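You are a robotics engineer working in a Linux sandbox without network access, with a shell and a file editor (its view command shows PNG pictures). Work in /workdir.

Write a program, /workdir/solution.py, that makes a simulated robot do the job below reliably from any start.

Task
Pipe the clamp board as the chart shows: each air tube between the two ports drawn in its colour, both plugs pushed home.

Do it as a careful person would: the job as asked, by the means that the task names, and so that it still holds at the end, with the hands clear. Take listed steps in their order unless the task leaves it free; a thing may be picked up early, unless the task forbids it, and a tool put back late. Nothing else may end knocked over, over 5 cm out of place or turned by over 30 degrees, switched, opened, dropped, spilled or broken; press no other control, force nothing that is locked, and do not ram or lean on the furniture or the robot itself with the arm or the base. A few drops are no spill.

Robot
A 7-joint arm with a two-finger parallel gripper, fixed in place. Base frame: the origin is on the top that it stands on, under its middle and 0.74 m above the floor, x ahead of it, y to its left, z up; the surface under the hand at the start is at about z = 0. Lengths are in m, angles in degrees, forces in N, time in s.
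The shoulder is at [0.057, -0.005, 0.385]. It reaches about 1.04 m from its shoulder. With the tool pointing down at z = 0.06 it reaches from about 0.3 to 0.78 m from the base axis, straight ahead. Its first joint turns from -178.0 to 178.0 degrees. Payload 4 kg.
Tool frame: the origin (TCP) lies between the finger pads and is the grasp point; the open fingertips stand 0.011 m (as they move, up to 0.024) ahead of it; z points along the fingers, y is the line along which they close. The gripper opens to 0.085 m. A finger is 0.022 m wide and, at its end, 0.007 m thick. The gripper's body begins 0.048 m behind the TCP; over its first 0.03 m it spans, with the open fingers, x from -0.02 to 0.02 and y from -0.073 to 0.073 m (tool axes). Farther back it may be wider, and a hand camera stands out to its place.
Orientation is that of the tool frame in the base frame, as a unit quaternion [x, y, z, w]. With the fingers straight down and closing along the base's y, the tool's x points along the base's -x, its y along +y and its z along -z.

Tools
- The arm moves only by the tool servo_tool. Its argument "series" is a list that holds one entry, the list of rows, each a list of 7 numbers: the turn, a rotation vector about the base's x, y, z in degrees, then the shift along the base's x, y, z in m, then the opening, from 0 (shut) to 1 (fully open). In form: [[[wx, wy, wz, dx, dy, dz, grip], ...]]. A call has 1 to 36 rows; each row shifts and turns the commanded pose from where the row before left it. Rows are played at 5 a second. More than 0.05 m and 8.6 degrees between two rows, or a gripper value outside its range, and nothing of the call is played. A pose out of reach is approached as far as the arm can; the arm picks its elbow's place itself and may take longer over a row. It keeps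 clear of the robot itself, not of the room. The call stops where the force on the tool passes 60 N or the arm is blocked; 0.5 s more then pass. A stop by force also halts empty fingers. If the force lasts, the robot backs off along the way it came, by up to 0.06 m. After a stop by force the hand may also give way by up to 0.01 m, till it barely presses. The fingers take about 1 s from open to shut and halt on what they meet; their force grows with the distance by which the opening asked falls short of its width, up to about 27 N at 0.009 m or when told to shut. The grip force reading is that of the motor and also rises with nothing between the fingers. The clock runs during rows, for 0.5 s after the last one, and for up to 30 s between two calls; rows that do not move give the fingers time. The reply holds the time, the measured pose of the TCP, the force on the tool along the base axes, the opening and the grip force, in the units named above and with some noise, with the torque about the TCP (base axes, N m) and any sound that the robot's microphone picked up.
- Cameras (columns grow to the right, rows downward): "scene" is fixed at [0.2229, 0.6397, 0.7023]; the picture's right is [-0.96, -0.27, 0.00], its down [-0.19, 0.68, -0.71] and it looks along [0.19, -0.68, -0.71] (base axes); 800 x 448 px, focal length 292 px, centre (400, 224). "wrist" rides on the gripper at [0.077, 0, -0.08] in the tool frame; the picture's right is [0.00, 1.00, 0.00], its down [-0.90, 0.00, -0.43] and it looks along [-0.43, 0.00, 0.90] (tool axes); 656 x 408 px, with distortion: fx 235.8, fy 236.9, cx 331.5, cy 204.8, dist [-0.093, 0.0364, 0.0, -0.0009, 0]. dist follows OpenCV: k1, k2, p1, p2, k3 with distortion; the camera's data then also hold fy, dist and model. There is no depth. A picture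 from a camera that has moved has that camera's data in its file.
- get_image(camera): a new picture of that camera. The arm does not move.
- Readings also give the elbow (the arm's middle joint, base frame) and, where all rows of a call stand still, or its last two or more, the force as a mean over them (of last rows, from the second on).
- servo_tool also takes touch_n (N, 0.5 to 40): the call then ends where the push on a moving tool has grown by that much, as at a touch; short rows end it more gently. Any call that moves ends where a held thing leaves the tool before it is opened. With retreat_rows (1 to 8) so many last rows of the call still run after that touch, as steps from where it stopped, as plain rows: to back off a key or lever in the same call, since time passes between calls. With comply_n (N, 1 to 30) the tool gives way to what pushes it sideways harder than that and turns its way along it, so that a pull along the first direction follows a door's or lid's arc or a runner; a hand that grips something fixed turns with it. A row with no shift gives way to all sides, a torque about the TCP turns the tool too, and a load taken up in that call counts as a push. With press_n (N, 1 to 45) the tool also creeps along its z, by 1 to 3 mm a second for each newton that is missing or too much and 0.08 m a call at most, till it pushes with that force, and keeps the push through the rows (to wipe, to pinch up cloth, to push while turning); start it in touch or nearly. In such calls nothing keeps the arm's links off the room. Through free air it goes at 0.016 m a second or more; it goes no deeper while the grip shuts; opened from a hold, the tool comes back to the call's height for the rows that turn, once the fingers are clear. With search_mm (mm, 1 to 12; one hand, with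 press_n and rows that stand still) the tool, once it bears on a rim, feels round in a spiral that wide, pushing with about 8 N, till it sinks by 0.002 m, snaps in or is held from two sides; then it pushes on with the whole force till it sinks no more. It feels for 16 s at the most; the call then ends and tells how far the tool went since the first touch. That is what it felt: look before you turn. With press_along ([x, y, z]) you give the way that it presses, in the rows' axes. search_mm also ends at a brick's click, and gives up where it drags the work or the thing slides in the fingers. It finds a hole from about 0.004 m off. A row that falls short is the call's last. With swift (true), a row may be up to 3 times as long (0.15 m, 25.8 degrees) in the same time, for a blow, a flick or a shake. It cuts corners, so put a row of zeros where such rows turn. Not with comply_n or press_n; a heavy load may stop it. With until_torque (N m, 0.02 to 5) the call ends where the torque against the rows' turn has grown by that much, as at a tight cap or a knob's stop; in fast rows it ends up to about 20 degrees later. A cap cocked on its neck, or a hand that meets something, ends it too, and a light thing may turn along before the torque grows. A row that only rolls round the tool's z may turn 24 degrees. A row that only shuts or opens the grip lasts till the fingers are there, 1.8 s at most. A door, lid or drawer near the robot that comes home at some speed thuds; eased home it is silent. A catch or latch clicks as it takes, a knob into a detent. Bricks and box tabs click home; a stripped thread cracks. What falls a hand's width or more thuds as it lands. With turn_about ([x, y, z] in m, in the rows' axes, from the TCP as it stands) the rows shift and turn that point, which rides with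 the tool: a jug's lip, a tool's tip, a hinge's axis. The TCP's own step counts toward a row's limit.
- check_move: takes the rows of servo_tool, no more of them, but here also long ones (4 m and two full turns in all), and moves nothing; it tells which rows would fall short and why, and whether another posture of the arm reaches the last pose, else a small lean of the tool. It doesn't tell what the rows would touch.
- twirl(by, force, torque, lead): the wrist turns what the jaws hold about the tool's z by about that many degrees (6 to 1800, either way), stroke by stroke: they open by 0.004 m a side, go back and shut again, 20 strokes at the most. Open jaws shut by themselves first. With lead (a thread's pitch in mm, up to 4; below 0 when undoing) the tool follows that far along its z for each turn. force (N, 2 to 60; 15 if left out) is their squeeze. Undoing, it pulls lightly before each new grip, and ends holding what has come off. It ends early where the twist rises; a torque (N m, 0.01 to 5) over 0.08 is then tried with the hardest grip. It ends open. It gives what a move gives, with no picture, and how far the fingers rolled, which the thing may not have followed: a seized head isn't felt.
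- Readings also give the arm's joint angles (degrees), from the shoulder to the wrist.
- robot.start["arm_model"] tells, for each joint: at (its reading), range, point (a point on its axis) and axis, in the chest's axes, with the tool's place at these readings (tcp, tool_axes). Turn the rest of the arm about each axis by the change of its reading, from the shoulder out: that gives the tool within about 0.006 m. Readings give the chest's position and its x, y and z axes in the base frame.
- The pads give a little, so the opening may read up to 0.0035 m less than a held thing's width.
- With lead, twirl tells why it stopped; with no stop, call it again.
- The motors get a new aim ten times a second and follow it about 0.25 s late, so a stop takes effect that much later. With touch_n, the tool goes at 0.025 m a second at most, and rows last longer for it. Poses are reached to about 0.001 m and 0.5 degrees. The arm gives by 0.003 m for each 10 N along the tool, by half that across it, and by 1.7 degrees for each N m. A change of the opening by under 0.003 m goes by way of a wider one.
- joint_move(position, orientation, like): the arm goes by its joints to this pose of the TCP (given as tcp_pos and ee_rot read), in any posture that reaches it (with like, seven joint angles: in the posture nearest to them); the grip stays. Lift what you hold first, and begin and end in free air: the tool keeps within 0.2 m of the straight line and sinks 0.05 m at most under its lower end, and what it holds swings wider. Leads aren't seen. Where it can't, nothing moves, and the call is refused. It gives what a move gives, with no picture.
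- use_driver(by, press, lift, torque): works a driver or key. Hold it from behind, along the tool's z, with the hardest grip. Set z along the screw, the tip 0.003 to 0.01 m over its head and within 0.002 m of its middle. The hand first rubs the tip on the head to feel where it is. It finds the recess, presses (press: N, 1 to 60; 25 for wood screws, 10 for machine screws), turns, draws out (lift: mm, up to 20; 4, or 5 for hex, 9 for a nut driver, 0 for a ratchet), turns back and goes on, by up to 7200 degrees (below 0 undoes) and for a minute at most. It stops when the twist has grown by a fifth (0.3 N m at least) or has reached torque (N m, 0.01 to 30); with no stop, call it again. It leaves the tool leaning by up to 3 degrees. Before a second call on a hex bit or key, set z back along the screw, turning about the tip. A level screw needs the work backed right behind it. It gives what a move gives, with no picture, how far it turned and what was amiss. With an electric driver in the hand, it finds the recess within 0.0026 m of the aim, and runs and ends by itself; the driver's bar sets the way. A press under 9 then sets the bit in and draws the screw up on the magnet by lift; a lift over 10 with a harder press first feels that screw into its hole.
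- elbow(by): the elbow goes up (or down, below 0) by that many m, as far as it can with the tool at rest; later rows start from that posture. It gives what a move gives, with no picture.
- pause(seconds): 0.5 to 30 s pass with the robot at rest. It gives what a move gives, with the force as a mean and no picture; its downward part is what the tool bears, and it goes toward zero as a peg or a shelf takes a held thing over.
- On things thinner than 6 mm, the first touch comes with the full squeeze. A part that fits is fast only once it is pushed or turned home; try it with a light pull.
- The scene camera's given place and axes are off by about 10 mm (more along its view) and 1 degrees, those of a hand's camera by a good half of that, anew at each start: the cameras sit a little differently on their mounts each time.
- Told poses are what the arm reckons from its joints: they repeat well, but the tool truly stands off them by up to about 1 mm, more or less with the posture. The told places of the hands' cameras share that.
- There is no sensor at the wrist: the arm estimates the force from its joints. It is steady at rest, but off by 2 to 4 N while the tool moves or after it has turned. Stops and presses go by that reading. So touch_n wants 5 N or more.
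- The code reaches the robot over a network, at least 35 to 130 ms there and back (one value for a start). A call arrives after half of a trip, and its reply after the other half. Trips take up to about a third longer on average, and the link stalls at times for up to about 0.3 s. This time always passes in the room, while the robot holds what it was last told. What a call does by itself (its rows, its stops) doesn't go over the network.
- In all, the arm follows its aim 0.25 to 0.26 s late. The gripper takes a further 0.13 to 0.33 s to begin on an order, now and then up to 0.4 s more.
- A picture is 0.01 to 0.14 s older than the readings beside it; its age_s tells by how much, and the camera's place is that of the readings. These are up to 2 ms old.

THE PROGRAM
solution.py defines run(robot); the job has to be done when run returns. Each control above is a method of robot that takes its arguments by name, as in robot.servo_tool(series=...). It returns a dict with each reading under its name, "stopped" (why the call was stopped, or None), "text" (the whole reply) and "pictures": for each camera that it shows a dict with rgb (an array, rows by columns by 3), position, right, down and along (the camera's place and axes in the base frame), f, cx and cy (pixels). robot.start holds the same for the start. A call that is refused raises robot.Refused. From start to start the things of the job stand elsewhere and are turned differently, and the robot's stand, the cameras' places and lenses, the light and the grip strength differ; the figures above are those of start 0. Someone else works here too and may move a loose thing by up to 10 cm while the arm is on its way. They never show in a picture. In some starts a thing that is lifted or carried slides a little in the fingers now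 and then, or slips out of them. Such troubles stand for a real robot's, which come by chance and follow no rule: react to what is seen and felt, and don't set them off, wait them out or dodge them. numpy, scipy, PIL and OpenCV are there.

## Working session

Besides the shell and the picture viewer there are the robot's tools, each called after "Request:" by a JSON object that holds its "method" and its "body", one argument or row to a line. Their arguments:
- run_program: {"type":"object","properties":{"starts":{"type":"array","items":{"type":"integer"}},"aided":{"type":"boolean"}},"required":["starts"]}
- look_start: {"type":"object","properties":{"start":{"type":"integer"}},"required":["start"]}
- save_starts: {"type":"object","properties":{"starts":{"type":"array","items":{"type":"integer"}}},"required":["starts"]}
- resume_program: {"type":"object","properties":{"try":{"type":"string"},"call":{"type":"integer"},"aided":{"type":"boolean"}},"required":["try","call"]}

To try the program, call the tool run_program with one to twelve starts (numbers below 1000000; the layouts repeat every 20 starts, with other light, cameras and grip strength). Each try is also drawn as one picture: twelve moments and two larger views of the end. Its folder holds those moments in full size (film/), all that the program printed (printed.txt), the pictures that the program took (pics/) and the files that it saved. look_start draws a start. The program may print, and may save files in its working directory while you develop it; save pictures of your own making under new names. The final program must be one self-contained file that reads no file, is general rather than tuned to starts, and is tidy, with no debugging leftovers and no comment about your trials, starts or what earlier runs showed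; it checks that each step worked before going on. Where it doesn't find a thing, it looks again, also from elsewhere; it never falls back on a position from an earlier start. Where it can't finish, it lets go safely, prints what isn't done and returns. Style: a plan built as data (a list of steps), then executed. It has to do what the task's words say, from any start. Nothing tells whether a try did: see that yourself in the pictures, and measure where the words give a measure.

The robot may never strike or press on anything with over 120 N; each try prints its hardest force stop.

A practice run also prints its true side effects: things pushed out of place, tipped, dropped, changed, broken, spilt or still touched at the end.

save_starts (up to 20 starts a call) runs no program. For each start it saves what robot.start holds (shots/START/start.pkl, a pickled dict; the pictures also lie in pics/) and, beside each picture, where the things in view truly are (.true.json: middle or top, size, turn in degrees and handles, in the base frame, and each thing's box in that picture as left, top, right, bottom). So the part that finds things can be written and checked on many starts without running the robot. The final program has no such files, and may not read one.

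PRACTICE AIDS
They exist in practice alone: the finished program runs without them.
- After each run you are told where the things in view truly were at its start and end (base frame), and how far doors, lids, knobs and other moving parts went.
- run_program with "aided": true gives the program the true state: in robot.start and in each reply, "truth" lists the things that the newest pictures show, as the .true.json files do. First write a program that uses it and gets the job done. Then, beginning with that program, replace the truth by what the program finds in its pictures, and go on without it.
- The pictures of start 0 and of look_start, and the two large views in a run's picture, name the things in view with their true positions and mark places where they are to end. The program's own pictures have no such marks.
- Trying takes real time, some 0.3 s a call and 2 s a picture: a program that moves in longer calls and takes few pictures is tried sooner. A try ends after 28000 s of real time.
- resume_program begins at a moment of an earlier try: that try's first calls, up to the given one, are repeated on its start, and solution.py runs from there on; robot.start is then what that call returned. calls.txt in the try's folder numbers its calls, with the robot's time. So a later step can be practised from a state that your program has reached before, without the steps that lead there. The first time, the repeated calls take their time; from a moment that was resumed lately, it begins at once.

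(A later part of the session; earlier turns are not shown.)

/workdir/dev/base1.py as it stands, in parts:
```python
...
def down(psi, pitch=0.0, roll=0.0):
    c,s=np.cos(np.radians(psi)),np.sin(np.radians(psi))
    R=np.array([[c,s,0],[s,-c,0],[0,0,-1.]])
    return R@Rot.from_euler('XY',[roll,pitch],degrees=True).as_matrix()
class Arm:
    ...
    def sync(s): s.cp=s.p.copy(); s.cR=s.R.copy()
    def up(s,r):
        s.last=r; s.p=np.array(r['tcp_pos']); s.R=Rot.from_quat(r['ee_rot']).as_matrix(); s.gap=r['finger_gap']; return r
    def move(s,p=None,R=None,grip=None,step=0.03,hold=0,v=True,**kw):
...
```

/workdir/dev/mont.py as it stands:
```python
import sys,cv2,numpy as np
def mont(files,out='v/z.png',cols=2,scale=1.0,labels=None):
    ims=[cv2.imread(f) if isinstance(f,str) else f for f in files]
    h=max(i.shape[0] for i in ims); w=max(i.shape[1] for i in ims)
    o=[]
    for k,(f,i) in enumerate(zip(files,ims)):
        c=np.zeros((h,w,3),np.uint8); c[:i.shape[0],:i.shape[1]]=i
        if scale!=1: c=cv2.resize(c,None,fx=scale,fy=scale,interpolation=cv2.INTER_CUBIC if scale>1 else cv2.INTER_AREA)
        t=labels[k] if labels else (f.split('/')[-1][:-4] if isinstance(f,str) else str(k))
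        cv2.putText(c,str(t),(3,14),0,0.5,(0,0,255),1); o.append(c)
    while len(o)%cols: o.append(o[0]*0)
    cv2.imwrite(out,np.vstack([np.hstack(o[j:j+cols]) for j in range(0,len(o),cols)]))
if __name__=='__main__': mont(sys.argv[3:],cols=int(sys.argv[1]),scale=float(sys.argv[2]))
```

```bash
cd /workdir; R=$(ls -d runs/* | tail -1); sed -n 9,11p $R/printed.txt; sed -n 14,22p $R/printed.txt | cut -c1-200;  sed -n 38,64p $R/printed.txt | cut -c1-260; python3 dev/mont.py 3 0.8 $(ls $R/pics/*wrist.png | sed -n '2p;4p;6p;8,16p')
```

```text
joint angles: [30.7, 29.4, -17.5, 66.2, 8.7, 85.7, 43.2]
elbow: [0.2391, 0.1001, 0.7519]
out of reach, approached as far as the arm can: row 1
[ 0.42  0.36  0.25 90.  ] e [-0.7  1.8  0.2] [-0.2 -0.1 -0.1] [0.3, -1.0, -3.4] 0.0853 [35.9, 36.6, -15.3, 86.4, 10.9, 58.5, 35.9] [0.266, 0.1417, 0.723] 10.9
green [(array([0.90000998, 0.4536005 , 0.005     ]), np.float64(182.86240522611172), 90), (array([0.542, 0.441, 0.005]), np.float64(0.0), 90)]
[0.542 0.441 0.12  0.   ] e [-0.5  2.  -0.5] [-0.2  0.2 -0.1] [1.2, -1.2, -2.2] 0.0241 [45.5, 63.5, 7.9, 53.9, -8.0, 63.5, -38.4] [0.3281, 0.2648, 0.5722] 14.0
[0.542 0.441 0.05  0.   ] e [0.  2.2 0.6] [0.  0.1 0. ] [1.5, -0.3, -2.1] 0.0241 [45.3, 69.2, 7.4, 54.7, -8.4, 56.7, -38.0] [0.3408, 0.2759, 0.5339] 15.1
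[0.542 0.441 0.026 0.   ] e [ 0.   2.1 -0.3] [0.  0.1 0. ] [1.0, 0.0, -1.2] 0.0241 [45.3, 71.6, 7.3, 54.2, -8.5, 54.8, -38.0] [0.345, 0.2799, 0.517] 16.4
[0.542  0.441  0.0255] e [-0.3  2.   0.8] [0.  0.1 0.1] F [1.8, -0.4, -1.0] gap 0.0095  t 18.2  {'mean force': [1.73, -0.47, -1.31]} 
[0.05  0.385 0.03  0.   ] e [-0.3  1.6  0.1] [0.  0.1 0.1] [3.0, 2.6, -0.2] 0.0095 [95.6, 51.2, 6.1, 118.2, -24.6, 11.8, -67.5] [0.033, 0.3271, 0.6481] 22.9
[0.05  0.385 0.03 ] e [-0.2  1.5  0. ] [0.  0.1 0.1] F [2.9, 2.1, 0.3] gap 0.0235  t 24.5  {'mean force': [2.92, 2.0, 0.27]} 
[ 0.42  0.36  0.25 90.  ] e [-0.3  1.7  0.9] [0.  0.2 0.2] [-0.6, 1.9, -1.1] 0.0235 [40.2, 35.9, -7.6, 86.3, 5.0, 58.2, 41.1] [0.252, 0.155, 0.7259] 28.1
[ 0.42  0.36  0.25 90.  ] e [-1.8 -0.8  1.3] [-0.2  0.1  0.1] [1.3, 0.1, -2.5] 0.0235 [31.9, 37.3, -21.7, 86.4, 15.1, 59.3, 32.8] [0.2779, 0.129, 0.721] 65.2
yellow [(array([0.52115535, 0.33843107, 0.005     ]), np.float64(191.30993247402023), 90), (array([0.1708284 , 0.26464808, 0.005     ]), np.float64(11.888658039627998), 90)]
[  0.521   0.338   0.12  191.31 ] e [-1.2 -1.2  1.6] [-0.1  0.1 -0.1] [-2.1, 0.2, 0.4] 0.0235 [15.8, 60.5, -41.0, 77.5, 42.6, 57.8, 126.1] [0.412, 0.093, 0.5959] 68.5
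[  0.521   0.338   0.05  191.31 ] e [-1.7 -1.   1.7] [-0.2 -0.  -0.2] [-0.8, -1.1, -0.1] 0.0235 [17.4, 66.6, -37.4, 78.1, 46.0, 51.1, 123.6] [0.4291, 0.1088, 0.556] 69.6
[  0.521   0.338   0.026 191.31 ] e [-2.  -1.3  1.6] [-0.2 -0.  -0.2] [-1.8, 0.2, 2.7] 0.0235 [17.9, 68.8, -36.1, 77.9, 47.2, 48.8, 123.0] [0.4341, 0.114, 0.5401] 70.9
[0.5212 0.3384 0.0255] e [-2.  -0.5  2.3] [-0.2 -0.  -0.2] F [-2.1, -0.2, -0.1] gap 0.0095  t 72.6  {'mean force': [-2.13, -0.17, 0.39]} 
[ 0.73   0.272  0.08  90.   ] e [-1.8 -1.3  2.5] [-0.  -0.2  0. ] [1.5, 1.3, -2.8] 0.0095 [18.0, 81.2, -25.2, 22.4, 25.4, 78.4, 62.5] [0.4571, 0.123, 0.4521] 77.1
[ 0.73   0.264  0.071 90.   ] e [-0.8 -1.3  2.2] [ 0.1 -0.1  0.1] [1.0, 0.0, -1.3] 0.0095 [17.0, 81.2, -25.1, 24.3, 25.5, 76.6, 62.8] [0.4591, 0.1159, 0.4521] 78.3
!! stopped in row 10: the force on the tool changed by as much as was asked; the commanded pose now lies on the row's line, as far along as the tool got snap
[ 0.73   0.215  0.071 90.   ] e [ 0.3 33.8  2.6] [ 0.2 -0.1  0.2] [0.1, -1.5, -1.7] 0.0095 [15.4, 80.0, -25.0, 27.4, 25.3, 74.9, 63.1] [0.4611, 0.1042, 0.461] 80.9
[0.7297 0.2488 0.0708] e [-1.1  3.7  2. ] [0. 0. 0.] F [-1.3, 1.5, 0.7] gap 0.0218  t 82.5  {'mean force': [-1.25, 0.16, -0.21]} 
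[ 0.42  0.36  0.25 90.  ] e [-1.6  3.2  1.4] [-0.  -0.3  0. ] [1.4, -2.3, -1.1] 0.0218 [28.1, 38.9, -29.1, 86.0, 20.9, 60.3, 27.8] [0.294, 0.118, 0.7139] 85.1
yellow [(array([0.73 , 0.246, 0.05 ]), np.float64(90.0), 90), (array([0.44762866, 0.34540905, 0.005     ]), np.float64(17.52556837372272), 90)]
[ 0.448  0.345  0.12  17.526] e [-1.   3.3  1.1] [-0.   0.1 -0.1] [-1.0, -0.4, -2.1] 0.0235 [37.9, 48.4, -6.6, 90.3, 7.3, 41.8, -30.3] [0.311, 0.1891, 0.6651] 87.8
[ 0.448  0.345  0.05  17.526] e [-0.2  2.7  1.3] [-0.   0.1  0.1] [-1.2, 0.2, -0.4] 0.0235 [38.6, 55.9, -5.4, 90.6, 8.0, 33.9, -30.7] [0.3359, 0.213, 0.621] 89.0
[ 0.448  0.345  0.026 17.526] e [-1.   2.5  1.5] [-0.   0.1  0.1] [1.0, -0.1, 0.2] 0.0235 [38.8, 58.6, -5.0, 90.4, 8.2, 31.4, -30.8] [0.343, 0.2209, 0.605] 90.2
[0.4476 0.3454 0.0255] e [-0.9  2.7  1.4] [0.  0.  0.1] F [1.0, 0.3, -1.8] gap 0.0153  t 96.2  {'mean force': [1.31, 0.49, -1.44]} 
[ 0.63   0.272  0.08  90.   ] e [-0.5  4.1  3.1] [ 0.   0.  -0.2] [0.5, 2.9, 1.4] 0.0099 [15.4, 66.1, -24.7, 61.2, 26.9, 57.8, 48.8] [0.4319, 0.096, 0.5581] 99.5
[ 0.63   0.264  0.071 90.   ] e [-3.1  3.3  0.2] [-0.2  0.3 -0.3] [-1.9, 0.8, -2.0] 0.0099 [14.7, 66.7, -24.4, 62.5, 27.1, 56.3, 48.8] [0.4341, 0.0919, 0.5539] 100.7
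!! stopped in row 8: the force on the tool changed by as much as was asked; the commanded pose now lies on the row's line, as far along as the tool got None
[ 0.63   0.215  0.071 90.   ] e [-4.7 47.6  1. ] [1.5 0.2 0.2] [-4.1, 3.0, 1.2] 0.0099 [13.0, 65.9, -25.2, 64.9, 26.9, 54.2, 50.0] [0.434, 0.08, 0.559] 103.1
[0.6297 0.2626 0.0708] e [-4.2  0.   1.1] [1.5 0.2 0.2] F [-1.8, 1.1, -0.1] gap 0.0218  t 104.6  {'mean force': [-2.24, 1.82, 0.23]} 
[ 0.42  0.36  0.25 90.  ] e [-3.6 -0.9  1.2] [1.5 0.2 0.2] [-2.4, -0.5, 1.0] 0.0218 [26.5, 38.1, -29.7, 87.8, 19.7, 58.4, 29.3] [0.2929, 0.109, 0.7182] 107.5
red [(array([0.3930397 , 0.41779603, 0.005     ]), np.float64(174.28940686250036), 90), (array([0.03599002, 0.4456005 , 0.005     ]), np.float64(-2.862405226111747), 90)]
[  0.393   0.418   0.12  174.289] e [-4.2  0.2  1.2] [-0.1  1.2  0.3] [-3.7, -0.3, 4.4] 0.0235 [27.7, 58.5, -43.8, 85.9, 44.9, 54.9, 90.0] [0.3788, 0.1601, 0.6081] 110.5
[  0.393   0.418   0.05  174.289] e [-4.7  0.6  2. ] [0.1 1.  0.2] [-1.6, -0.1, 1.2] 0.0235 [29.7, 64.6, -39.3, 86.5, 49.1, 47.9, 87.2] [0.3919, 0.182, 0.5689] 112.5
[  0.393   0.418   0.026 174.289] e [-5.4 -0.4  1.1] [-0.1  1.1  0.2] [-1.9, 0.8, 4.6] 0.0235 [30.5, 67.0, -37.7, 86.3, 50.5, 45.6, 86.3] [0.3962, 0.1899, 0.553] 113.7
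```

View /workdir/v/z.png

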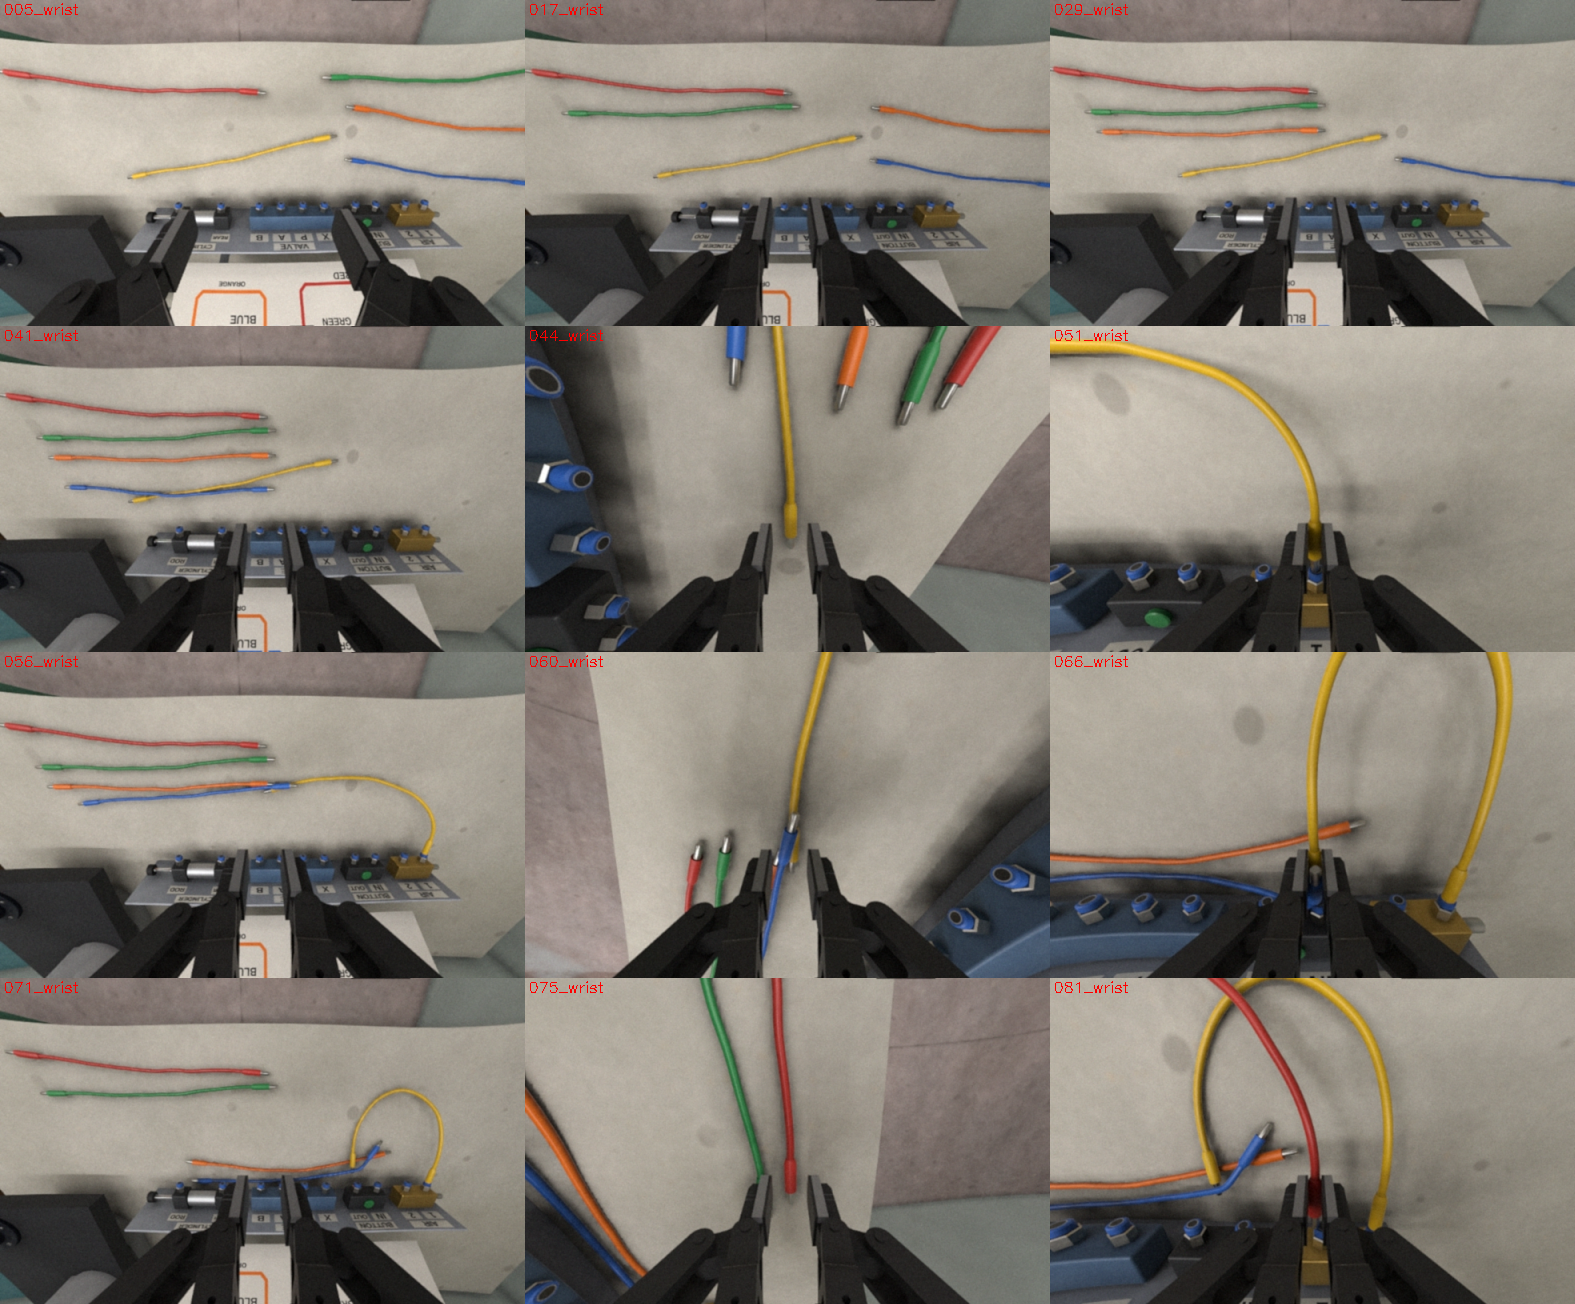

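```bash
cd /workdir; cat > dev/e5.py <<'E'
def run(robot):
    a=Arm(robot)
    def mv(p,R=None,**k):
        a.sync(); return a.move(p,R,step=0.045,v=2,**k)
    def pic(c='wrist'): robot.get_image(camera=c)
    mv([*a.p[:2],0.42])
    if robot.start['joint angles'][6]<0:
        mv([0.45,a.p[1],0.42],down(-60)); mv([0.45,0.2,0.42],down(30))
    mv([0.45,0.33,0.40],down(90)); pic()
    a.up(robot.elbow(by=0.1)); print(a.last['joint angles'])
    mv([0.495,0.10,0.42],down(90)); pic()
    mv([0.495,0.33,0.38],down(90))
    for x in (0.65,0.40,0.15):
        mv([x,0.35,0.22],down(90)); pic()
    pic('scene')
    for x,y,z,psi,pitch in [(0.30,0.28,0.085,90,0),(0.39,0.29,0.085,130,-10),(0.43,0.28,0.085,90,0),(0.47,0.28,0.085,90,-35),(0.51,0.28,0.085,90,0),(0.57,0.29,0.085,50,-10),(0.61,0.28,0.085,90,0),(0.71,0.28,0.085,90,0)]:
        mv([x,y,z],down(psi,pitch),hold=1); pic()
E
cat dev/base1.py dev/e5.py > solution.py
```

```text
(no output)
```

Request:
{"method": "run_program", "body": {
  "starts": [1,2,4,5,9,11,12,14,15,17],
  "aided": true
}}

```text
start 1: the program ran to its end; ended at 33 s after 30 calls; force stops 0; side effects: none; picture: runs/007_start1/film.png
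truly, at the start (base frame, m): green air tube middle [0.75, 0.393, 0.004]; green tube plug middle [0.937, 0.403, 0.005], turned -83.0 degrees; green tube plug middle [0.563, 0.392, 0.005], turned 87.0 degrees; red air tube middle [0.179, 0.367, 0.004]; red tube plug middle [0.358, 0.423, 0.005], turned -69.0 degrees; red tube plug middle [-0.002, 0.319, 0.005], turned 99.0 degrees; orange air tube middle [0.648, 0.367, 0.004]; orange tube plug middle [0.834, 0.346, 0.005], turned -92.0 degrees; orange tube plug middle [0.463, 0.396, 0.005], turned 77.0 degrees; yellow air tube middle [0.266, 0.283, 0.004]; yellow tube plug middle [0.452, 0.308, 0.005], turned -78.0 degrees; yellow tube plug middle [0.08, 0.267, 0.005], turned 91.0 degrees; blue air tube middle [0.67, 0.277, 0.004]; blue tube plug middle [0.857, 0.289, 0.005], turned -83.0 degrees; blue tube plug middle [0.483, 0.274, 0.005], turned 89.0 degrees
truly, at the end (base frame, m): green air tube middle [0.75, 0.393, 0.004]; green tube plug middle [0.937, 0.403, 0.005], turned -83.0 degrees; green tube plug middle [0.563, 0.392, 0.005], turned 87.0 degrees; red air tube middle [0.179, 0.367, 0.004]; red tube plug middle [0.358, 0.423, 0.005], turned -69.0 degrees; red tube plug middle [-0.002, 0.319, 0.005], turned 99.0 degrees; orange air tube middle [0.648, 0.367, 0.004]; orange tube plug middle [0.834, 0.346, 0.005], turned -92.0 degrees; orange tube plug middle [0.463, 0.396, 0.005], turned 77.0 degrees; yellow air tube middle [0.266, 0.283, 0.004]; yellow tube plug middle [0.452, 0.308, 0.005], turned -78.0 degrees; yellow tube plug middle [0.08, 0.267, 0.005], turned 91.0 degrees; blue air tube middle [0.67, 0.277, 0.004]; blue tube plug middle [0.857, 0.289, 0.005], turned -83.0 degrees; blue tube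 plug middle [0.483, 0.274, 0.005], turned 89.0 degrees
[0.11   0.4464 0.42  ] e [ 0.6 -0.2  0.6] [0.1 0.  0. ] F [0.5, -0.3, -0.2] gap 0.0853  t 0.9   [78.2, 19.5, -7.5, 80.1, 2.5, 80.4, 94.3]
[0.45 0.33 0.4 ] e [ 0.4  0.1 -0.3] [0.1 0.2 0.1] F [2.9, -0.6, 0.7] gap 0.0853  t 4.0   [50.6, 28.8, 18.6, 70.3, -9.2, 82.5, 57.1]
[50.7, 28.6, 18.7, 70.5, -9.2, 82.2, 57.1]
[0.495 0.1   0.42 ] e [-0.7  1.3 -1.1] [0.1 0.1 0. ] F [2.4, -2.3, 0.2] gap 0.0853  t 7.4   [28.9, 19.3, 23.1, 81.7, -7.7, 80.6, 84.3]
[0.495 0.33  0.38 ] e [ 0.8 -2.1  0.7] [-0.3  0.  -0.2] F [2.6, -0.7, 1.5] gap 0.0853  t 9.9   [47.4, 34.5, 20.3, 64.5, -11.1, 83.0, 60.8]
[0.65 0.35 0.22] e [-0.7  1.1  0.3] [ 0.1  0.2 -0.2] F [3.2, -1.7, 0.7] gap 0.0853  t 12.2   [35.0, 63.2, 16.5, 35.5, -15.0, 82.6, 64.5]
[0.4  0.35 0.22] e [ 0.8 -0.9 -0.6] [-0.  -0.2  0.1] F [3.0, -1.5, 2.0] gap 0.0853  t 14.9   [57.5, 36.0, 18.6, 94.4, -13.6, 51.7, 56.3]
[0.15 0.35 0.22] e [-1.   0.2  0.3] [ 0.2 -0.5  0.1] F [2.5, -1.8, 1.1] gap 0.0853  t 17.1   [82.1, 22.5, 8.1, 118.4, -4.2, 39.1, 18.7]
[0.3   0.28  0.085] e [-0.1  0.2  0.3] [-0.4  0.6  0.1] F [2.3, -1.7, 0.0] gap 0.0853  t 19.7   [50.4, 42.2, 1.6, 121.3, -4.1, 17.1, 44.9]
[0.39  0.29  0.085] e [ 0.7  0.  -0.6] [ 0.2  0.3 -0.3] F [1.5, -1.6, 0.5] gap 0.0853  t 21.7   [50.0, 46.8, 3.3, 107.4, 15.2, 28.0, 68.5]
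[0.43  0.28  0.085] e [0.  0.3 0.6] [-0.1 -0.4  0.2] F [1.8, -1.8, 1.6] gap 0.0853  t 23.7   [38.1, 47.4, 1.4, 103.6, -1.7, 28.8, 54.6]
[0.47  0.28  0.085] e [0.2 0.2 0.2] [ 0.   0.2 -0.2] F [2.5, -1.8, 1.6] gap 0.0853  t 25.5   [56.3, 67.1, 17.9, 67.1, 7.5, 73.2, 40.8]
[0.51  0.28  0.085] e [-0.3 -0.4 -0.1] [-0.3 -0.2 -0.2] F [1.3, -2.1, -0.8] gap 0.0853  t 27.3   [33.2, 52.6, 2.2, 88.9, -2.3, 38.6, 59.7]
[0.57  0.29  0.085] e [-0.5 -0.3 -0.3] [0.3 0.  0.2] F [2.3, -2.9, 1.4] gap 0.0853  t 29.3   [37.8, 64.3, 15.4, 61.4, -11.7, 65.1, 26.3]
[0.61  0.28  0.085] e [ 0.2 -0.1  1.2] [ 0.1  0.2 -0.2] F [2.4, -0.9, 1.6] gap 0.0853  t 31.3   [28.1, 61.2, 2.9, 66.4, -3.5, 52.7, 65.2]
[0.71  0.28  0.085] e [ 0.7 -0.6 -0.4] [-0.1 -0.4 -0.2] F [2.2, -1.6, 0.6] gap 0.0853  t 32.7   [24.4, 75.3, 4.9, 32.7, -4.7, 71.8, 68.1]

start 2: the program ran to its end; ended at 33 s after 30 calls; force stops 0; side effects: none; picture: runs/007_start2/film.png
truly, at the start (base frame, m): green air tube middle [0.603, 0.409, 0.004]; green tube plug middle [0.789, 0.389, 0.005], turned -92.0 degrees; green tube plug middle [0.418, 0.437, 0.005], turned 78.0 degrees; red air tube middle [0.302, 0.347, 0.004]; red tube plug middle [0.482, 0.399, 0.005], turned -71.0 degrees; red tube plug middle [0.12, 0.302, 0.005], turned 98.0 degrees; orange air tube middle [0.625, 0.265, 0.004]; orange tube plug middle [0.812, 0.256, 0.005], turned -75.0 degrees; orange tube plug middle [0.439, 0.282, 0.005], turned 60.0 degrees; yellow air tube middle [0.18, 0.25, 0.004]; yellow tube plug middle [0.367, 0.257, 0.005], turned -83.0 degrees; yellow tube plug middle [-0.007, 0.252, 0.005], turned 86.0 degrees; blue air tube middle [0.735, 0.219, 0.006]; blue tube plug middle [0.906, 0.146, 0.005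], turned 59.0 degrees; blue tube plug middle [0.58, 0.321, 0.005], turned 141.0 degrees
truly, at the end (base frame, m): green air tube middle [0.603, 0.409, 0.004]; green tube plug middle [0.789, 0.389, 0.005], turned -92.0 degrees; green tube plug middle [0.418, 0.437, 0.005], turned 78.0 degrees; red air tube middle [0.302, 0.347, 0.004]; red tube plug middle [0.482, 0.399, 0.005], turned -71.0 degrees; red tube plug middle [0.12, 0.302, 0.005], turned 98.0 degrees; orange air tube middle [0.625, 0.265, 0.004]; orange tube plug middle [0.812, 0.256, 0.005], turned -75.0 degrees; orange tube plug middle [0.439, 0.282, 0.005], turned 60.0 degrees; yellow air tube middle [0.18, 0.25, 0.004]; yellow tube plug middle [0.367, 0.257, 0.005], turned -83.0 degrees; yellow tube plug middle [-0.007, 0.252, 0.005], turned 86.0 degrees; blue air tube middle [0.735, 0.219, 0.006]; blue tube plug middle [0.906, 0.146, 0.005], turned 59.0 degrees; blue tube plug middle [0.58, 0.321, 0.005], turned 141.0 degrees
[0.4344 0.2751 0.42  ] e [ 0.  -0.1 -0.2] [ 0.  -0.1  0. ] F [1.0, -1.4, -0.1] gap 0.0853  t 1.3   [22.4, 23.1, -21.4, 76.6, 8.4, 81.9, 136.8]
[0.45 0.33 0.4 ] e [0.5 0.3 1.3] [ 0.1 -0.1 -0.2] F [4.0, 0.8, -1.9] gap 0.0853  t 4.4   [38.0, 28.4, -3.6, 69.8, 1.7, 81.7, 48.4]
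[38.0, 28.5, -3.6, 69.8, 1.7, 81.7, 48.4]
[0.495 0.1   0.42 ] e [ 0.  -0.3  0.3] [ 0.1  0.1 -0.2] F [3.3, 1.7, -1.6] gap 0.0853  t 7.3   [13.7, 18.9, 1.5, 80.9, -0.6, 80.2, 77.7]
[0.495 0.33  0.38 ] e [ 0.6 -0.1  0.5] [ 0.2 -0.   0.2] F [3.2, 1.6, -0.9] gap 0.0853  t 9.9   [36.3, 34.0, -1.3, 64.0, 0.7, 82.0, 52.7]
[0.65 0.35 0.22] e [-0.3  1.2  0.5] [-0.2  0.   0. ] F [3.9, 1.3, -2.6] gap 0.0853  t 12.2   [30.5, 63.2, -0.9, 35.0, 1.0, 81.9, 59.0]
[0.4  0.35 0.22] e [-0.1 -0.9 -2. ] [-0.3  0.   0.2] F [4.2, 1.6, 0.1] gap 0.0853  t 15.0   [44.7, 35.7, -1.6, 93.7, 1.4, 50.8, 43.3]
[0.15 0.35 0.22] e [ 0.5 -1.4  0. ] [ 0.4 -0.2  0.2] F [5.1, 1.9, -1.4] gap 0.0853  t 16.9   [72.7, 22.5, -3.3, 118.6, 2.1, 38.5, 12.7]
[0.3   0.28  0.085] e [-0.5  1.6  1.4] [ 0.1  0.2 -0.1] F [3.4, 1.9, -0.6] gap 0.0853  t 19.6   [46.8, 42.2, -3.4, 121.5, 7.1, 16.6, 33.8]
[0.39  0.29  0.085] e [ 0.5 -0.4 -0.3] [-0.3 -0.  -0.4] F [3.2, 0.7, -0.9] gap 0.0853  t 21.6   [46.2, 47.1, -2.9, 106.9, 24.8, 30.0, 59.5]
[0.43  0.28  0.085] e [0.3 0.6 0.4] [ 0.1 -0.1  0.2] F [2.3, 1.3, -1.2] gap 0.0853  t 23.8   [33.7, 47.7, -5.0, 103.1, 7.6, 29.4, 46.6]
[0.47  0.28  0.085] e [-0.6  0.1  0.2] [0.  0.1 0.1] F [3.0, 1.2, -2.8] gap 0.0853  t 25.7   [52.2, 66.3, 9.0, 67.2, 15.5, 73.7, 35.4]
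[0.51  0.28  0.085] e [ 0.1 -0.3  0. ] [-0.1 -0.2  0.2] F [4.5, 2.3, -2.3] gap 0.0853  t 27.5   [29.0, 52.8, -4.7, 88.9, 6.4, 38.5, 53.3]
[0.57  0.29  0.085] e [-0.5  0.7 -0.6] [ 0.  -0.1 -0.1] F [3.9, 1.5, -1.6] gap 0.0853  t 29.6   [34.2, 64.0, 7.0, 61.0, -3.4, 64.6, 20.9]
[0.61  0.28  0.085] e [ 0.  -0.5  0.2] [-0.1  0.1  0. ] F [3.0, 2.6, -1.9] gap 0.0853  t 31.6   [25.2, 61.4, -3.5, 66.3, 4.0, 52.5, 60.7]
[0.71  0.28  0.085] e [ 0.1 -0.2 -0.3] [-0.2  0.1 -0.2] F [3.4, 2.9, -0.8] gap 0.0853  t 33.1   [22.4, 76.1, -3.7, 31.0, 3.8, 73.1, 65.4]

start 4: the program ran to its end; ended at 30 s after 30 calls; force stops 0; side effects: none; picture: runs/007_start4/film.png
truly, at the start (base frame, m): green air tube middle [0.723, 0.426, 0.004]; green tube plug middle [0.91, 0.426, 0.005], turned -86.0 degrees; green tube plug middle [0.536, 0.434, 0.005], turned 84.0 degrees; red air tube middle [0.217, 0.437, 0.004]; red tube plug middle [0.404, 0.449, 0.005], turned -83.0 degrees; red tube plug middle [0.03, 0.434, 0.005], turned 85.0 degrees; orange air tube middle [0.73, 0.281, 0.004]; orange tube plug middle [0.906, 0.346, 0.005], turned -59.0 degrees; orange tube plug middle [0.552, 0.222, 0.005], turned 104.0 degrees; yellow air tube middle [0.266, 0.256, 0.004]; yellow tube plug middle [0.453, 0.241, 0.005], turned -90.0 degrees; yellow tube plug middle [0.081, 0.28, 0.005], turned 79.0 degrees; blue air tube middle [0.735, 0.233, 0.006]; blue tube plug middle [0.911, 0.179, 0.005], turned -99.0 degrees; blue tube plug middle [0.585, 0.337, 0.005], turned 49.0 degrees
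truly, at the end (base frame, m): green air tube middle [0.723, 0.426, 0.004]; green tube plug middle [0.91, 0.426, 0.005], turned -86.0 degrees; green tube plug middle [0.536, 0.434, 0.005], turned 84.0 degrees; red air tube middle [0.217, 0.437, 0.004]; red tube plug middle [0.404, 0.449, 0.005], turned -83.0 degrees; red tube plug middle [0.03, 0.434, 0.005], turned 85.0 degrees; orange air tube middle [0.73, 0.281, 0.004]; orange tube plug middle [0.906, 0.346, 0.005], turned -59.0 degrees; orange tube plug middle [0.552, 0.222, 0.005], turned 104.0 degrees; yellow air tube middle [0.266, 0.256, 0.004]; yellow tube plug middle [0.453, 0.241, 0.005], turned -90.0 degrees; yellow tube plug middle [0.081, 0.28, 0.005], turned 79.0 degrees; blue air tube middle [0.735, 0.233, 0.006]; blue tube plug middle [0.911, 0.179, 0.005], turned -99.0 degrees; blue tube plug middle [0.585, 0.337, 0.005], turned 49.0 degrees
[0.1929 0.4173 0.42  ] e [-0.3 -0.8  0.7] [ 0.1 -0.  -0.1] F [0.0, 1.0, -1.0] gap 0.0853  t 1.0   [67.9, 17.8, -5.8, 82.4, 1.7, 79.7, 106.1]
[0.45 0.33 0.4 ] e [ 0.6  0.5 -0.7] [0.1 0.2 0.2] F [-1.8, -0.3, -0.2] gap 0.0853  t 4.1   [49.9, 28.7, 17.2, 70.3, -8.5, 82.2, 56.6]
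[50.0, 28.6, 17.2, 70.4, -8.4, 82.2, 56.6]
[0.495 0.1   0.42 ] e [-0.8 -0.8  0.1] [ 0.2 -0.  -0.2] F [-0.8, -1.0, -0.3] gap 0.0853  t 6.9   [27.8, 19.1, 21.8, 81.6, -7.2, 80.6, 83.9]
[0.495 0.33  0.38 ] e [ 0.4  1.7 -0.2] [-0.3  0.  -0.2] F [-0.8, -0.4, 1.0] gap 0.0853  t 8.7   [47.1, 34.7, 19.2, 64.1, -10.7, 83.0, 60.0]
[0.65 0.35 0.22] e [-0.7  0.   0. ] [0.1 0.2 0.3] F [-1.9, 0.6, 1.6] gap 0.0853  t 10.2   [34.6, 63.2, 15.6, 35.5, -14.2, 82.6, 64.7]
[0.4  0.35 0.22] e [ 1.  -1.  -0.2] [ 0.1 -0.2 -0.2] F [0.4, 0.4, 1.1] gap 0.0853  t 12.2   [57.0, 35.8, 17.8, 94.5, -13.2, 51.6, 55.8]
[0.15 0.35 0.22] e [-0.3  0.  -0.1] [ 0.1 -0.2 -0.2] F [-1.2, -0.6, 1.1] gap 0.0853  t 14.6   [81.2, 22.5, 7.4, 118.4, -4.2, 39.1, 18.8]
[0.3   0.28  0.085] e [ 0.2 -0.1 -0.2] [-0.1  0.1 -0.2] F [-2.2, 0.2, 1.5] gap 0.0853  t 16.5   [50.2, 42.2, 1.4, 121.8, -3.4, 16.2, 44.1]
[0.39  0.29  0.085] e [ 1.5  0.6 -0.2] [-0.2  0.4  0.2] F [-1.8, -1.1, 1.7] gap 0.0853  t 18.5   [49.6, 47.0, 2.5, 106.8, 16.5, 29.0, 67.7]
[0.43  0.28  0.085] e [-1.  -0.2  0.1] [-0.4 -0.2  0. ] F [-0.7, -2.0, 3.1] gap 0.0853  t 20.5   [38.0, 47.5, 1.0, 103.4, -0.6, 29.1, 53.2]
[0.47  0.28  0.085] e [-0.2 -0.1 -0.3] [ 0.2 -0.2  0.1] F [-2.7, -0.2, 0.0] gap 0.0853  t 22.3   [56.1, 66.7, 17.1, 67.9, 8.4, 72.2, 40.0]
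[0.51  0.28  0.085] e [0.  0.1 0.2] [-0.2  0.2  0.1] F [-1.5, -0.4, 0.4] gap 0.0853  t 24.1   [33.3, 52.6, 2.5, 88.6, -3.2, 39.0, 60.8]
[0.57  0.29  0.085] e [-0.5 -0.5  0.4] [ 0.4 -0.1  0.2] F [-1.6, 0.4, 2.1] gap 0.0853  t 26.1   [37.5, 64.2, 14.8, 61.4, -11.2, 65.0, 26.0]
[0.61  0.28  0.085] e [ 0.7 -0.1  0.3] [-0.3  0.  -0.2] F [-0.9, -0.4, 1.5] gap 0.0853  t 28.1   [28.2, 61.3, 2.6, 66.3, -2.6, 52.6, 64.6]
[0.71  0.28  0.085] e [-0.5 -0.6 -0.8] [ 0.1  0.1 -0.2] F [-1.6, -0.8, 0.6] gap 0.0853  t 29.6   [24.1, 75.6, 4.1, 32.0, -4.4, 72.5, 68.1]

start 5: the program ran to its end; ended at 40 s after 32 calls; force stops 0; side effects: none; picture: runs/007_start5/film.png
truly, at the start (base frame, m): green air tube middle [0.743, 0.415, 0.004]; green tube plug middle [0.928, 0.394, 0.005], turned -93.0 degrees; green tube plug middle [0.558, 0.445, 0.005], turned 77.0 degrees; red air tube middle [0.141, 0.328, 0.004]; red tube plug middle [0.325, 0.295, 0.005], turned -97.0 degrees; red tube plug middle [-0.041, 0.369, 0.005], turned 72.0 degrees; orange air tube middle [0.627, 0.256, 0.004]; orange tube plug middle [0.814, 0.264, 0.005], turned -83.0 degrees; orange tube plug middle [0.44, 0.256, 0.005], turned 86.0 degrees; yellow air tube middle [0.296, 0.366, 0.004]; yellow tube plug middle [0.482, 0.388, 0.005], turned -79.0 degrees; yellow tube plug middle [0.11, 0.351, 0.005], turned 91.0 degrees; blue air tube middle [0.625, 0.299, 0.004]; blue tube plug middle [0.812, 0.291, 0.005], turned -90.0 degrees; blue tube plug middle [0.439, 0.316, 0.005], turned 83.0 degrees
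truly, at the end (base frame, m): green air tube middle [0.743, 0.415, 0.004]; green tube plug middle [0.928, 0.394, 0.005], turned -93.0 degrees; green tube plug middle [0.558, 0.445, 0.005], turned 77.0 degrees; red air tube middle [0.141, 0.328, 0.004]; red tube plug middle [0.325, 0.295, 0.005], turned -97.0 degrees; red tube plug middle [-0.041, 0.369, 0.005], turned 72.0 degrees; orange air tube middle [0.627, 0.256, 0.004]; orange tube plug middle [0.814, 0.264, 0.005], turned -83.0 degrees; orange tube plug middle [0.44, 0.256, 0.005], turned 86.0 degrees; yellow air tube middle [0.296, 0.366, 0.004]; yellow tube plug middle [0.482, 0.388, 0.005], turned -79.0 degrees; yellow tube plug middle [0.11, 0.351, 0.005], turned 91.0 degrees; blue air tube middle [0.625, 0.299, 0.004]; blue tube plug middle [0.812, 0.291, 0.005], turned -90.0 degrees; blue tube plug middle [0.439, 0.316, 0.005], turned 83.0 degrees
[ 0.5308 -0.1165  0.42  ] e [-0.1  0.3 -0.4] [ 0.  -0.1 -0. ] F [-0.5, -2.1, -3.6] gap 0.0851  t 1.0   [16.5, 29.5, 52.8, 74.4, -23.2, 86.9, -146.2]
[ 0.45   -0.1162  0.42  ] e [-0.8 -0.7  0.3] [0.  0.  0.2] F [4.0, -3.2, -3.6] gap 0.0851  t 4.6   [4.5, 14.0, 27.9, 88.9, -6.7, 78.7, -35.8]
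[0.45 0.2  0.42] e [ 0.4 -0.5 -0.5] [ 0.  -0.1 -0.5] F [3.6, -3.3, -2.7] gap 0.0851  t 8.3   [27.3, 17.8, 0.5, 82.6, -0.1, 79.5, 2.8]
[0.45 0.33 0.4 ] e [ 0.4 -0.5  1.1] [0.  0.  0.4] F [3.0, -3.2, -2.9] gap 0.0851  t 10.6   [33.4, 29.0, -11.6, 69.5, 5.6, 82.0, 46.0]
[33.4, 29.0, -11.6, 69.5, 5.6, 82.1, 46.0]
[0.495 0.1   0.42 ] e [-0.5  2.  -1.8] [ 0.1 -0.1  0. ] F [1.7, -2.0, -3.3] gap 0.0851  t 14.1   [7.2, 19.3, -8.4, 80.9, 2.7, 79.9, 74.4]
[0.495 0.33  0.38 ] e [ 0.7 -1.7  1.3] [ 0.1  0.1 -0.1] F [2.7, -3.9, -2.7] gap 0.0851  t 16.8   [31.7, 34.3, -10.0, 63.9, 5.6, 82.2, 49.2]
[0.65 0.35 0.22] e [0.  1.6 1.5] [-0.1 -0.1  0. ] F [2.9, -3.0, -2.9] gap 0.0851  t 19.1   [28.7, 63.5, -8.0, 34.7, 7.4, 82.1, 56.7]
[0.4  0.35 0.22] e [-0.2 -1.5 -2.2] [-0.1  0.1 -0.2] F [1.0, -3.0, -3.8] gap 0.0851  t 21.9   [39.8, 36.1, -9.0, 93.6, 6.8, 51.0, 38.6]
[0.15 0.35 0.22] e [-0.6  0.7  0.2] [-0.  -0.2  0. ] F [1.8, -3.5, -2.3] gap 0.0851  t 23.8   [66.6, 23.5, -11.8, 117.6, 7.6, 39.6, 6.7]
[0.3   0.28  0.085] e [ 0.2 -0.5 -0.7] [-0.1  0.2 -0.1] F [2.9, -3.7, -1.8] gap 0.0851  t 25.9   [44.1, 42.7, -7.0, 121.5, 16.3, 16.8, 25.1]
[0.39  0.29  0.085] e [0.9 0.7 0.7] [0.2 0.3 0.4] F [0.2, -2.4, -3.0] gap 0.0851  t 28.2   [41.6, 47.4, -9.3, 106.9, 32.6, 31.7, 53.5]
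[0.43  0.28  0.085] e [ 0.1 -0.2 -0.1] [-0.2  0.1 -0.2] F [2.4, -3.5, -3.1] gap 0.0851  t 30.4   [30.4, 48.4, -10.1, 102.7, 15.3, 30.4, 39.4]
[0.47  0.28  0.085] e [-0.5 -0.9 -0.1] [ 0.  -0.2  0.2] F [2.6, -2.0, -4.9] gap 0.0851  t 32.3   [49.4, 66.0, 2.7, 67.6, 21.3, 74.4, 31.5]
[0.51  0.28  0.085] e [ 0.2  0.3 -0.1] [-0.1  0.2 -0.2] F [1.9, -3.4, -3.1] gap 0.0851  t 34.2   [25.1, 53.6, -11.3, 88.2, 14.3, 39.8, 47.0]
[0.57  0.29  0.085] e [-0.5  0.3 -0.6] [-0.1 -0.3  0.4] F [2.1, -1.0, -3.6] gap 0.0851  t 36.5   [31.4, 64.0, 0.0, 60.9, 3.8, 64.4, 17.1]
[0.61  0.28  0.085] e [ 0.  -0.1  0.5] [-0.2  0.4 -0.2] F [2.9, -2.5, -2.2] gap 0.0851  t 38.6   [22.1, 62.2, -10.3, 65.6, 11.3, 53.7, 56.0]
[0.71  0.28  0.085] e [ 0.  -0.4 -0.9] [ 0.1 -0.2 -0.2] F [2.2, -2.5, -2.9] gap 0.0851  t 40.2   [20.7, 75.9, -10.6, 32.3, 10.7, 72.0, 63.2]

start 9: the program ran to its end; ended at 34 s after 30 calls; force stops 0; side effects: none; picture: runs/007_start9/film.png
truly, at the start (base frame, m): green air tube middle [0.61, 0.326, 0.006]; green tube plug middle [0.776, 0.407, 0.005], turned -59.0 degrees; green tube plug middle [0.43, 0.282, 0.005], turned 100.0 degrees; red air tube middle [0.325, 0.413, 0.004]; red tube plug middle [0.511, 0.427, 0.005], turned -82.0 degrees; red tube plug middle [0.138, 0.406, 0.005], turned 86.0 degrees; orange air tube middle [0.634, 0.437, 0.004]; orange tube plug middle [0.821, 0.443, 0.005], turned -83.0 degrees; orange tube plug middle [0.447, 0.439, 0.005], turned 86.0 degrees; yellow air tube middle [0.22, 0.339, 0.004]; yellow tube plug middle [0.407, 0.344, 0.005], turned -84.0 degrees; yellow tube plug middle [0.033, 0.342, 0.005], turned 85.0 degrees; blue air tube middle [0.678, 0.33, 0.004]; blue tube plug middle [0.862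, 0.297, 0.005], turned -105.0 degrees; blue tube plug middle [0.492, 0.353, 0.005], turned 82.0 degrees
truly, at the end (base frame, m): green air tube middle [0.61, 0.326, 0.006]; green tube plug middle [0.776, 0.407, 0.005], turned -59.0 degrees; green tube plug middle [0.43, 0.282, 0.005], turned 100.0 degrees; red air tube middle [0.325, 0.413, 0.004]; red tube plug middle [0.511, 0.427, 0.005], turned -82.0 degrees; red tube plug middle [0.138, 0.406, 0.005], turned 86.0 degrees; orange air tube middle [0.634, 0.437, 0.004]; orange tube plug middle [0.821, 0.443, 0.005], turned -83.0 degrees; orange tube plug middle [0.447, 0.439, 0.005], turned 86.0 degrees; yellow air tube middle [0.22, 0.339, 0.004]; yellow tube plug middle [0.407, 0.344, 0.005], turned -84.0 degrees; yellow tube plug middle [0.033, 0.342, 0.005], turned 85.0 degrees; blue air tube middle [0.678, 0.33, 0.004]; blue tube plug middle [0.862, 0.297, 0.005], turned -105.0 degrees; blue tube plug middle [0.492, 0.353, 0.005], turned 82.0 degrees
[0.1953 0.4104 0.42  ] e [ 0.1 -0.5 -0.1] [0.2 0.  0. ] F [0.1, 1.8, 0.6] gap 0.0853  t 1.2   [64.3, 17.3, -10.1, 83.5, 3.0, 79.3, 105.6]
[0.45 0.33 0.4 ] e [ 0.3 -0.1 -0.3] [0.2 0.3 0.2] F [-1.3, 2.3, 5.9] gap 0.0853  t 4.1   [49.0, 28.7, 15.8, 70.2, -7.9, 82.3, 56.2]
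[49.0, 28.5, 15.7, 70.4, -7.8, 82.1, 56.2]
[0.495 0.1   0.42 ] e [-0.6 -0.5  0.5] [-0.  -0.2  0. ] F [1.2, 2.5, 3.9] gap 0.0853  t 6.8   [27.2, 19.0, 20.7, 81.5, -6.7, 80.6, 83.6]
[0.495 0.33  0.38 ] e [ 0.8 -0.3  0.3] [-0.2  0.  -0.2] F [0.8, 2.0, 5.1] gap 0.0853  t 9.5   [45.2, 34.2, 15.8, 64.3, -8.7, 82.6, 59.0]
[0.65 0.35 0.22] e [-0.8  1.6  0.6] [-0.2  0.  -0.2] F [1.2, 2.4, 4.1] gap 0.0853  t 11.8   [34.2, 63.1, 13.1, 35.4, -11.5, 82.3, 63.3]
[0.4  0.35 0.22] e [-0.4 -0.8  0.4] [-0.  -0.2 -0.1] F [2.2, 1.3, 4.9] gap 0.0853  t 13.7   [55.5, 35.5, 15.3, 94.4, -11.1, 51.5, 53.9]
[0.15 0.35 0.22] e [ 1.1 -0.9 -2.2] [ 0.2  0.5 -0.2] F [1.0, 1.5, 4.7] gap 0.0853  t 16.9   [80.6, 22.9, 7.7, 118.5, -5.6, 38.9, 20.7]
[0.3   0.28  0.085] e [-0.1  1.4  0.6] [ 0.2 -0.   0. ] F [0.7, 0.2, 5.4] gap 0.0853  t 19.5   [50.4, 42.0, 1.7, 121.9, -4.7, 15.9, 45.3]
[0.39  0.29  0.085] e [-0.1 -0.4 -0.4] [-0.1 -0.1  0.3] F [-0.4, 1.0, 2.0] gap 0.0853  t 21.6   [50.8, 46.8, 4.0, 107.6, 15.2, 27.9, 68.5]
[0.43  0.28  0.085] e [0.4 0.1 0.2] [-0.  -0.2  0.1] F [1.2, 1.5, 4.9] gap 0.0853  t 23.9   [38.0, 47.5, 1.5, 103.3, -2.2, 29.2, 55.0]
[0.47  0.28  0.085] e [-0.9  0.1  0.5] [-0.2 -0.2 -0.1] F [0.7, 2.0, 4.0] gap 0.0853  t 25.7   [56.8, 67.0, 18.4, 67.6, 7.3, 72.8, 40.5]
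[0.51  0.28  0.085] e [ 0.8 -0.3  0.4] [0.1 0.2 0.2] F [1.3, 2.6, 4.6] gap 0.0853  t 27.6   [32.7, 52.6, 2.0, 88.7, -2.8, 38.8, 60.9]
[0.57  0.29  0.085] e [-0.5 -0.2 -0.5] [ 0.  -0.1 -0.1] F [1.6, 1.7, 7.5] gap 0.0853  t 29.8   [38.3, 64.4, 16.3, 61.3, -12.3, 65.2, 26.2]
[0.61  0.28  0.085] e [0.4 1.  0. ] [-0.1 -0.2  0.1] F [-0.3, 1.0, 6.5] gap 0.0853  t 31.9   [28.8, 61.2, 3.7, 66.8, -3.9, 52.0, 65.6]
[0.71  0.28  0.085] e [-0.4 -0.8 -0.2] [0.1 0.4 0. ] F [-1.0, 1.3, 5.4] gap 0.0853  t 33.4   [23.8, 76.0, 3.4, 31.0, -3.7, 73.4, 68.1]

start 11: the program ran to its end; ended at 34 s after 30 calls; force stops 0; side effects: none; picture: runs/007_start11/film.png
truly, at the start (base frame, m): green air tube middle [0.645, 0.426, 0.004]; green tube plug middle [0.832, 0.429, 0.005], turned -85.0 degrees; green tube plug middle [0.458, 0.431, 0.005], turned 85.0 degrees; red air tube middle [0.184, 0.312, 0.004]; red tube plug middle [0.361, 0.252, 0.005], turned -105.0 degrees; red tube plug middle [0.009, 0.379, 0.005], turned 63.0 degrees; orange air tube middle [0.698, 0.299, 0.004]; orange tube plug middle [0.882, 0.264, 0.005], turned -96.0 degrees; orange tube plug middle [0.516, 0.343, 0.005], turned 73.0 degrees; yellow air tube middle [0.298, 0.245, 0.004]; yellow tube plug middle [0.483, 0.218, 0.005], turned -94.0 degrees; yellow tube plug middle [0.114, 0.281, 0.005], turned 75.0 degrees; blue air tube middle [0.695, 0.256, 0.004]; blue tube plug middle [0.879, 0.223, 0.005], turned -97.0 degrees; blue tube plug middle [0.513, 0.298, 0.005], turned 75.0 degrees
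truly, at the end (base frame, m): green air tube middle [0.645, 0.426, 0.004]; green tube plug middle [0.832, 0.429, 0.005], turned -85.0 degrees; green tube plug middle [0.458, 0.431, 0.005], turned 85.0 degrees; red air tube middle [0.184, 0.312, 0.004]; red tube plug middle [0.361, 0.252, 0.005], turned -105.0 degrees; red tube plug middle [0.009, 0.379, 0.005], turned 63.0 degrees; orange air tube middle [0.698, 0.299, 0.004]; orange tube plug middle [0.882, 0.264, 0.005], turned -96.0 degrees; orange tube plug middle [0.516, 0.343, 0.005], turned 73.0 degrees; yellow air tube middle [0.298, 0.245, 0.004]; yellow tube plug middle [0.483, 0.218, 0.005], turned -94.0 degrees; yellow tube plug middle [0.114, 0.281, 0.005], turned 75.0 degrees; blue air tube middle [0.695, 0.256, 0.004]; blue tube plug middle [0.879, 0.223, 0.005], turned -97.0 degrees; blue tube plug middle [0.513, 0.298, 0.005], turned 75.0 degrees
[0.1068 0.4472 0.42  ] e [ 0.5 -0.2 -0.5] [0.1 0.  0.1] F [-1.6, 1.7, 2.0] gap 0.0852  t 1.2   [78.1, 19.7, -8.2, 80.1, 2.8, 80.3, 93.8]
[0.45 0.33 0.4 ] e [-0.1 -0.5  0.9] [ 0.1  0.4 -0.2] F [1.0, 1.2, 3.3] gap 0.0852  t 4.9   [49.4, 28.7, 16.6, 70.1, -8.2, 82.6, 56.1]
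[49.4, 28.7, 16.6, 70.1, -8.2, 82.6, 56.1]
[0.495 0.1   0.42 ] e [-0.8  0.3  0.3] [ 0.2 -0.  -0.1] F [1.0, -0.1, 2.2] gap 0.0852  t 7.7   [27.4, 19.1, 21.2, 81.6, -7.1, 80.6, 83.9]
[0.495 0.33  0.38 ] e [ 1.4 -0.9  0.7] [-0.1 -0.2  0. ] F [0.4, 1.0, 2.5] gap 0.0852  t 10.3   [46.4, 34.2, 18.2, 64.6, -10.1, 82.6, 60.1]
[0.65 0.35 0.22] e [-1.   1.3  1.1] [-0.1 -0.2  0. ] F [1.1, -0.7, 1.4] gap 0.0852  t 12.6   [34.8, 62.9, 15.0, 36.0, -13.3, 82.0, 64.0]
[0.4  0.35 0.22] e [ 0.   0.5 -2.1] [-0.2  0.2  0. ] F [0.8, 0.0, 3.7] gap 0.0852  t 15.3   [56.1, 36.2, 16.3, 93.9, -12.3, 51.9, 55.0]
[0.15 0.35 0.22] e [ 0.  -0.5  0.1] [-0.1  0.1  0. ] F [2.2, 0.2, 3.0] gap 0.0852  t 17.8   [80.7, 22.6, 7.2, 118.3, -4.5, 39.4, 19.4]
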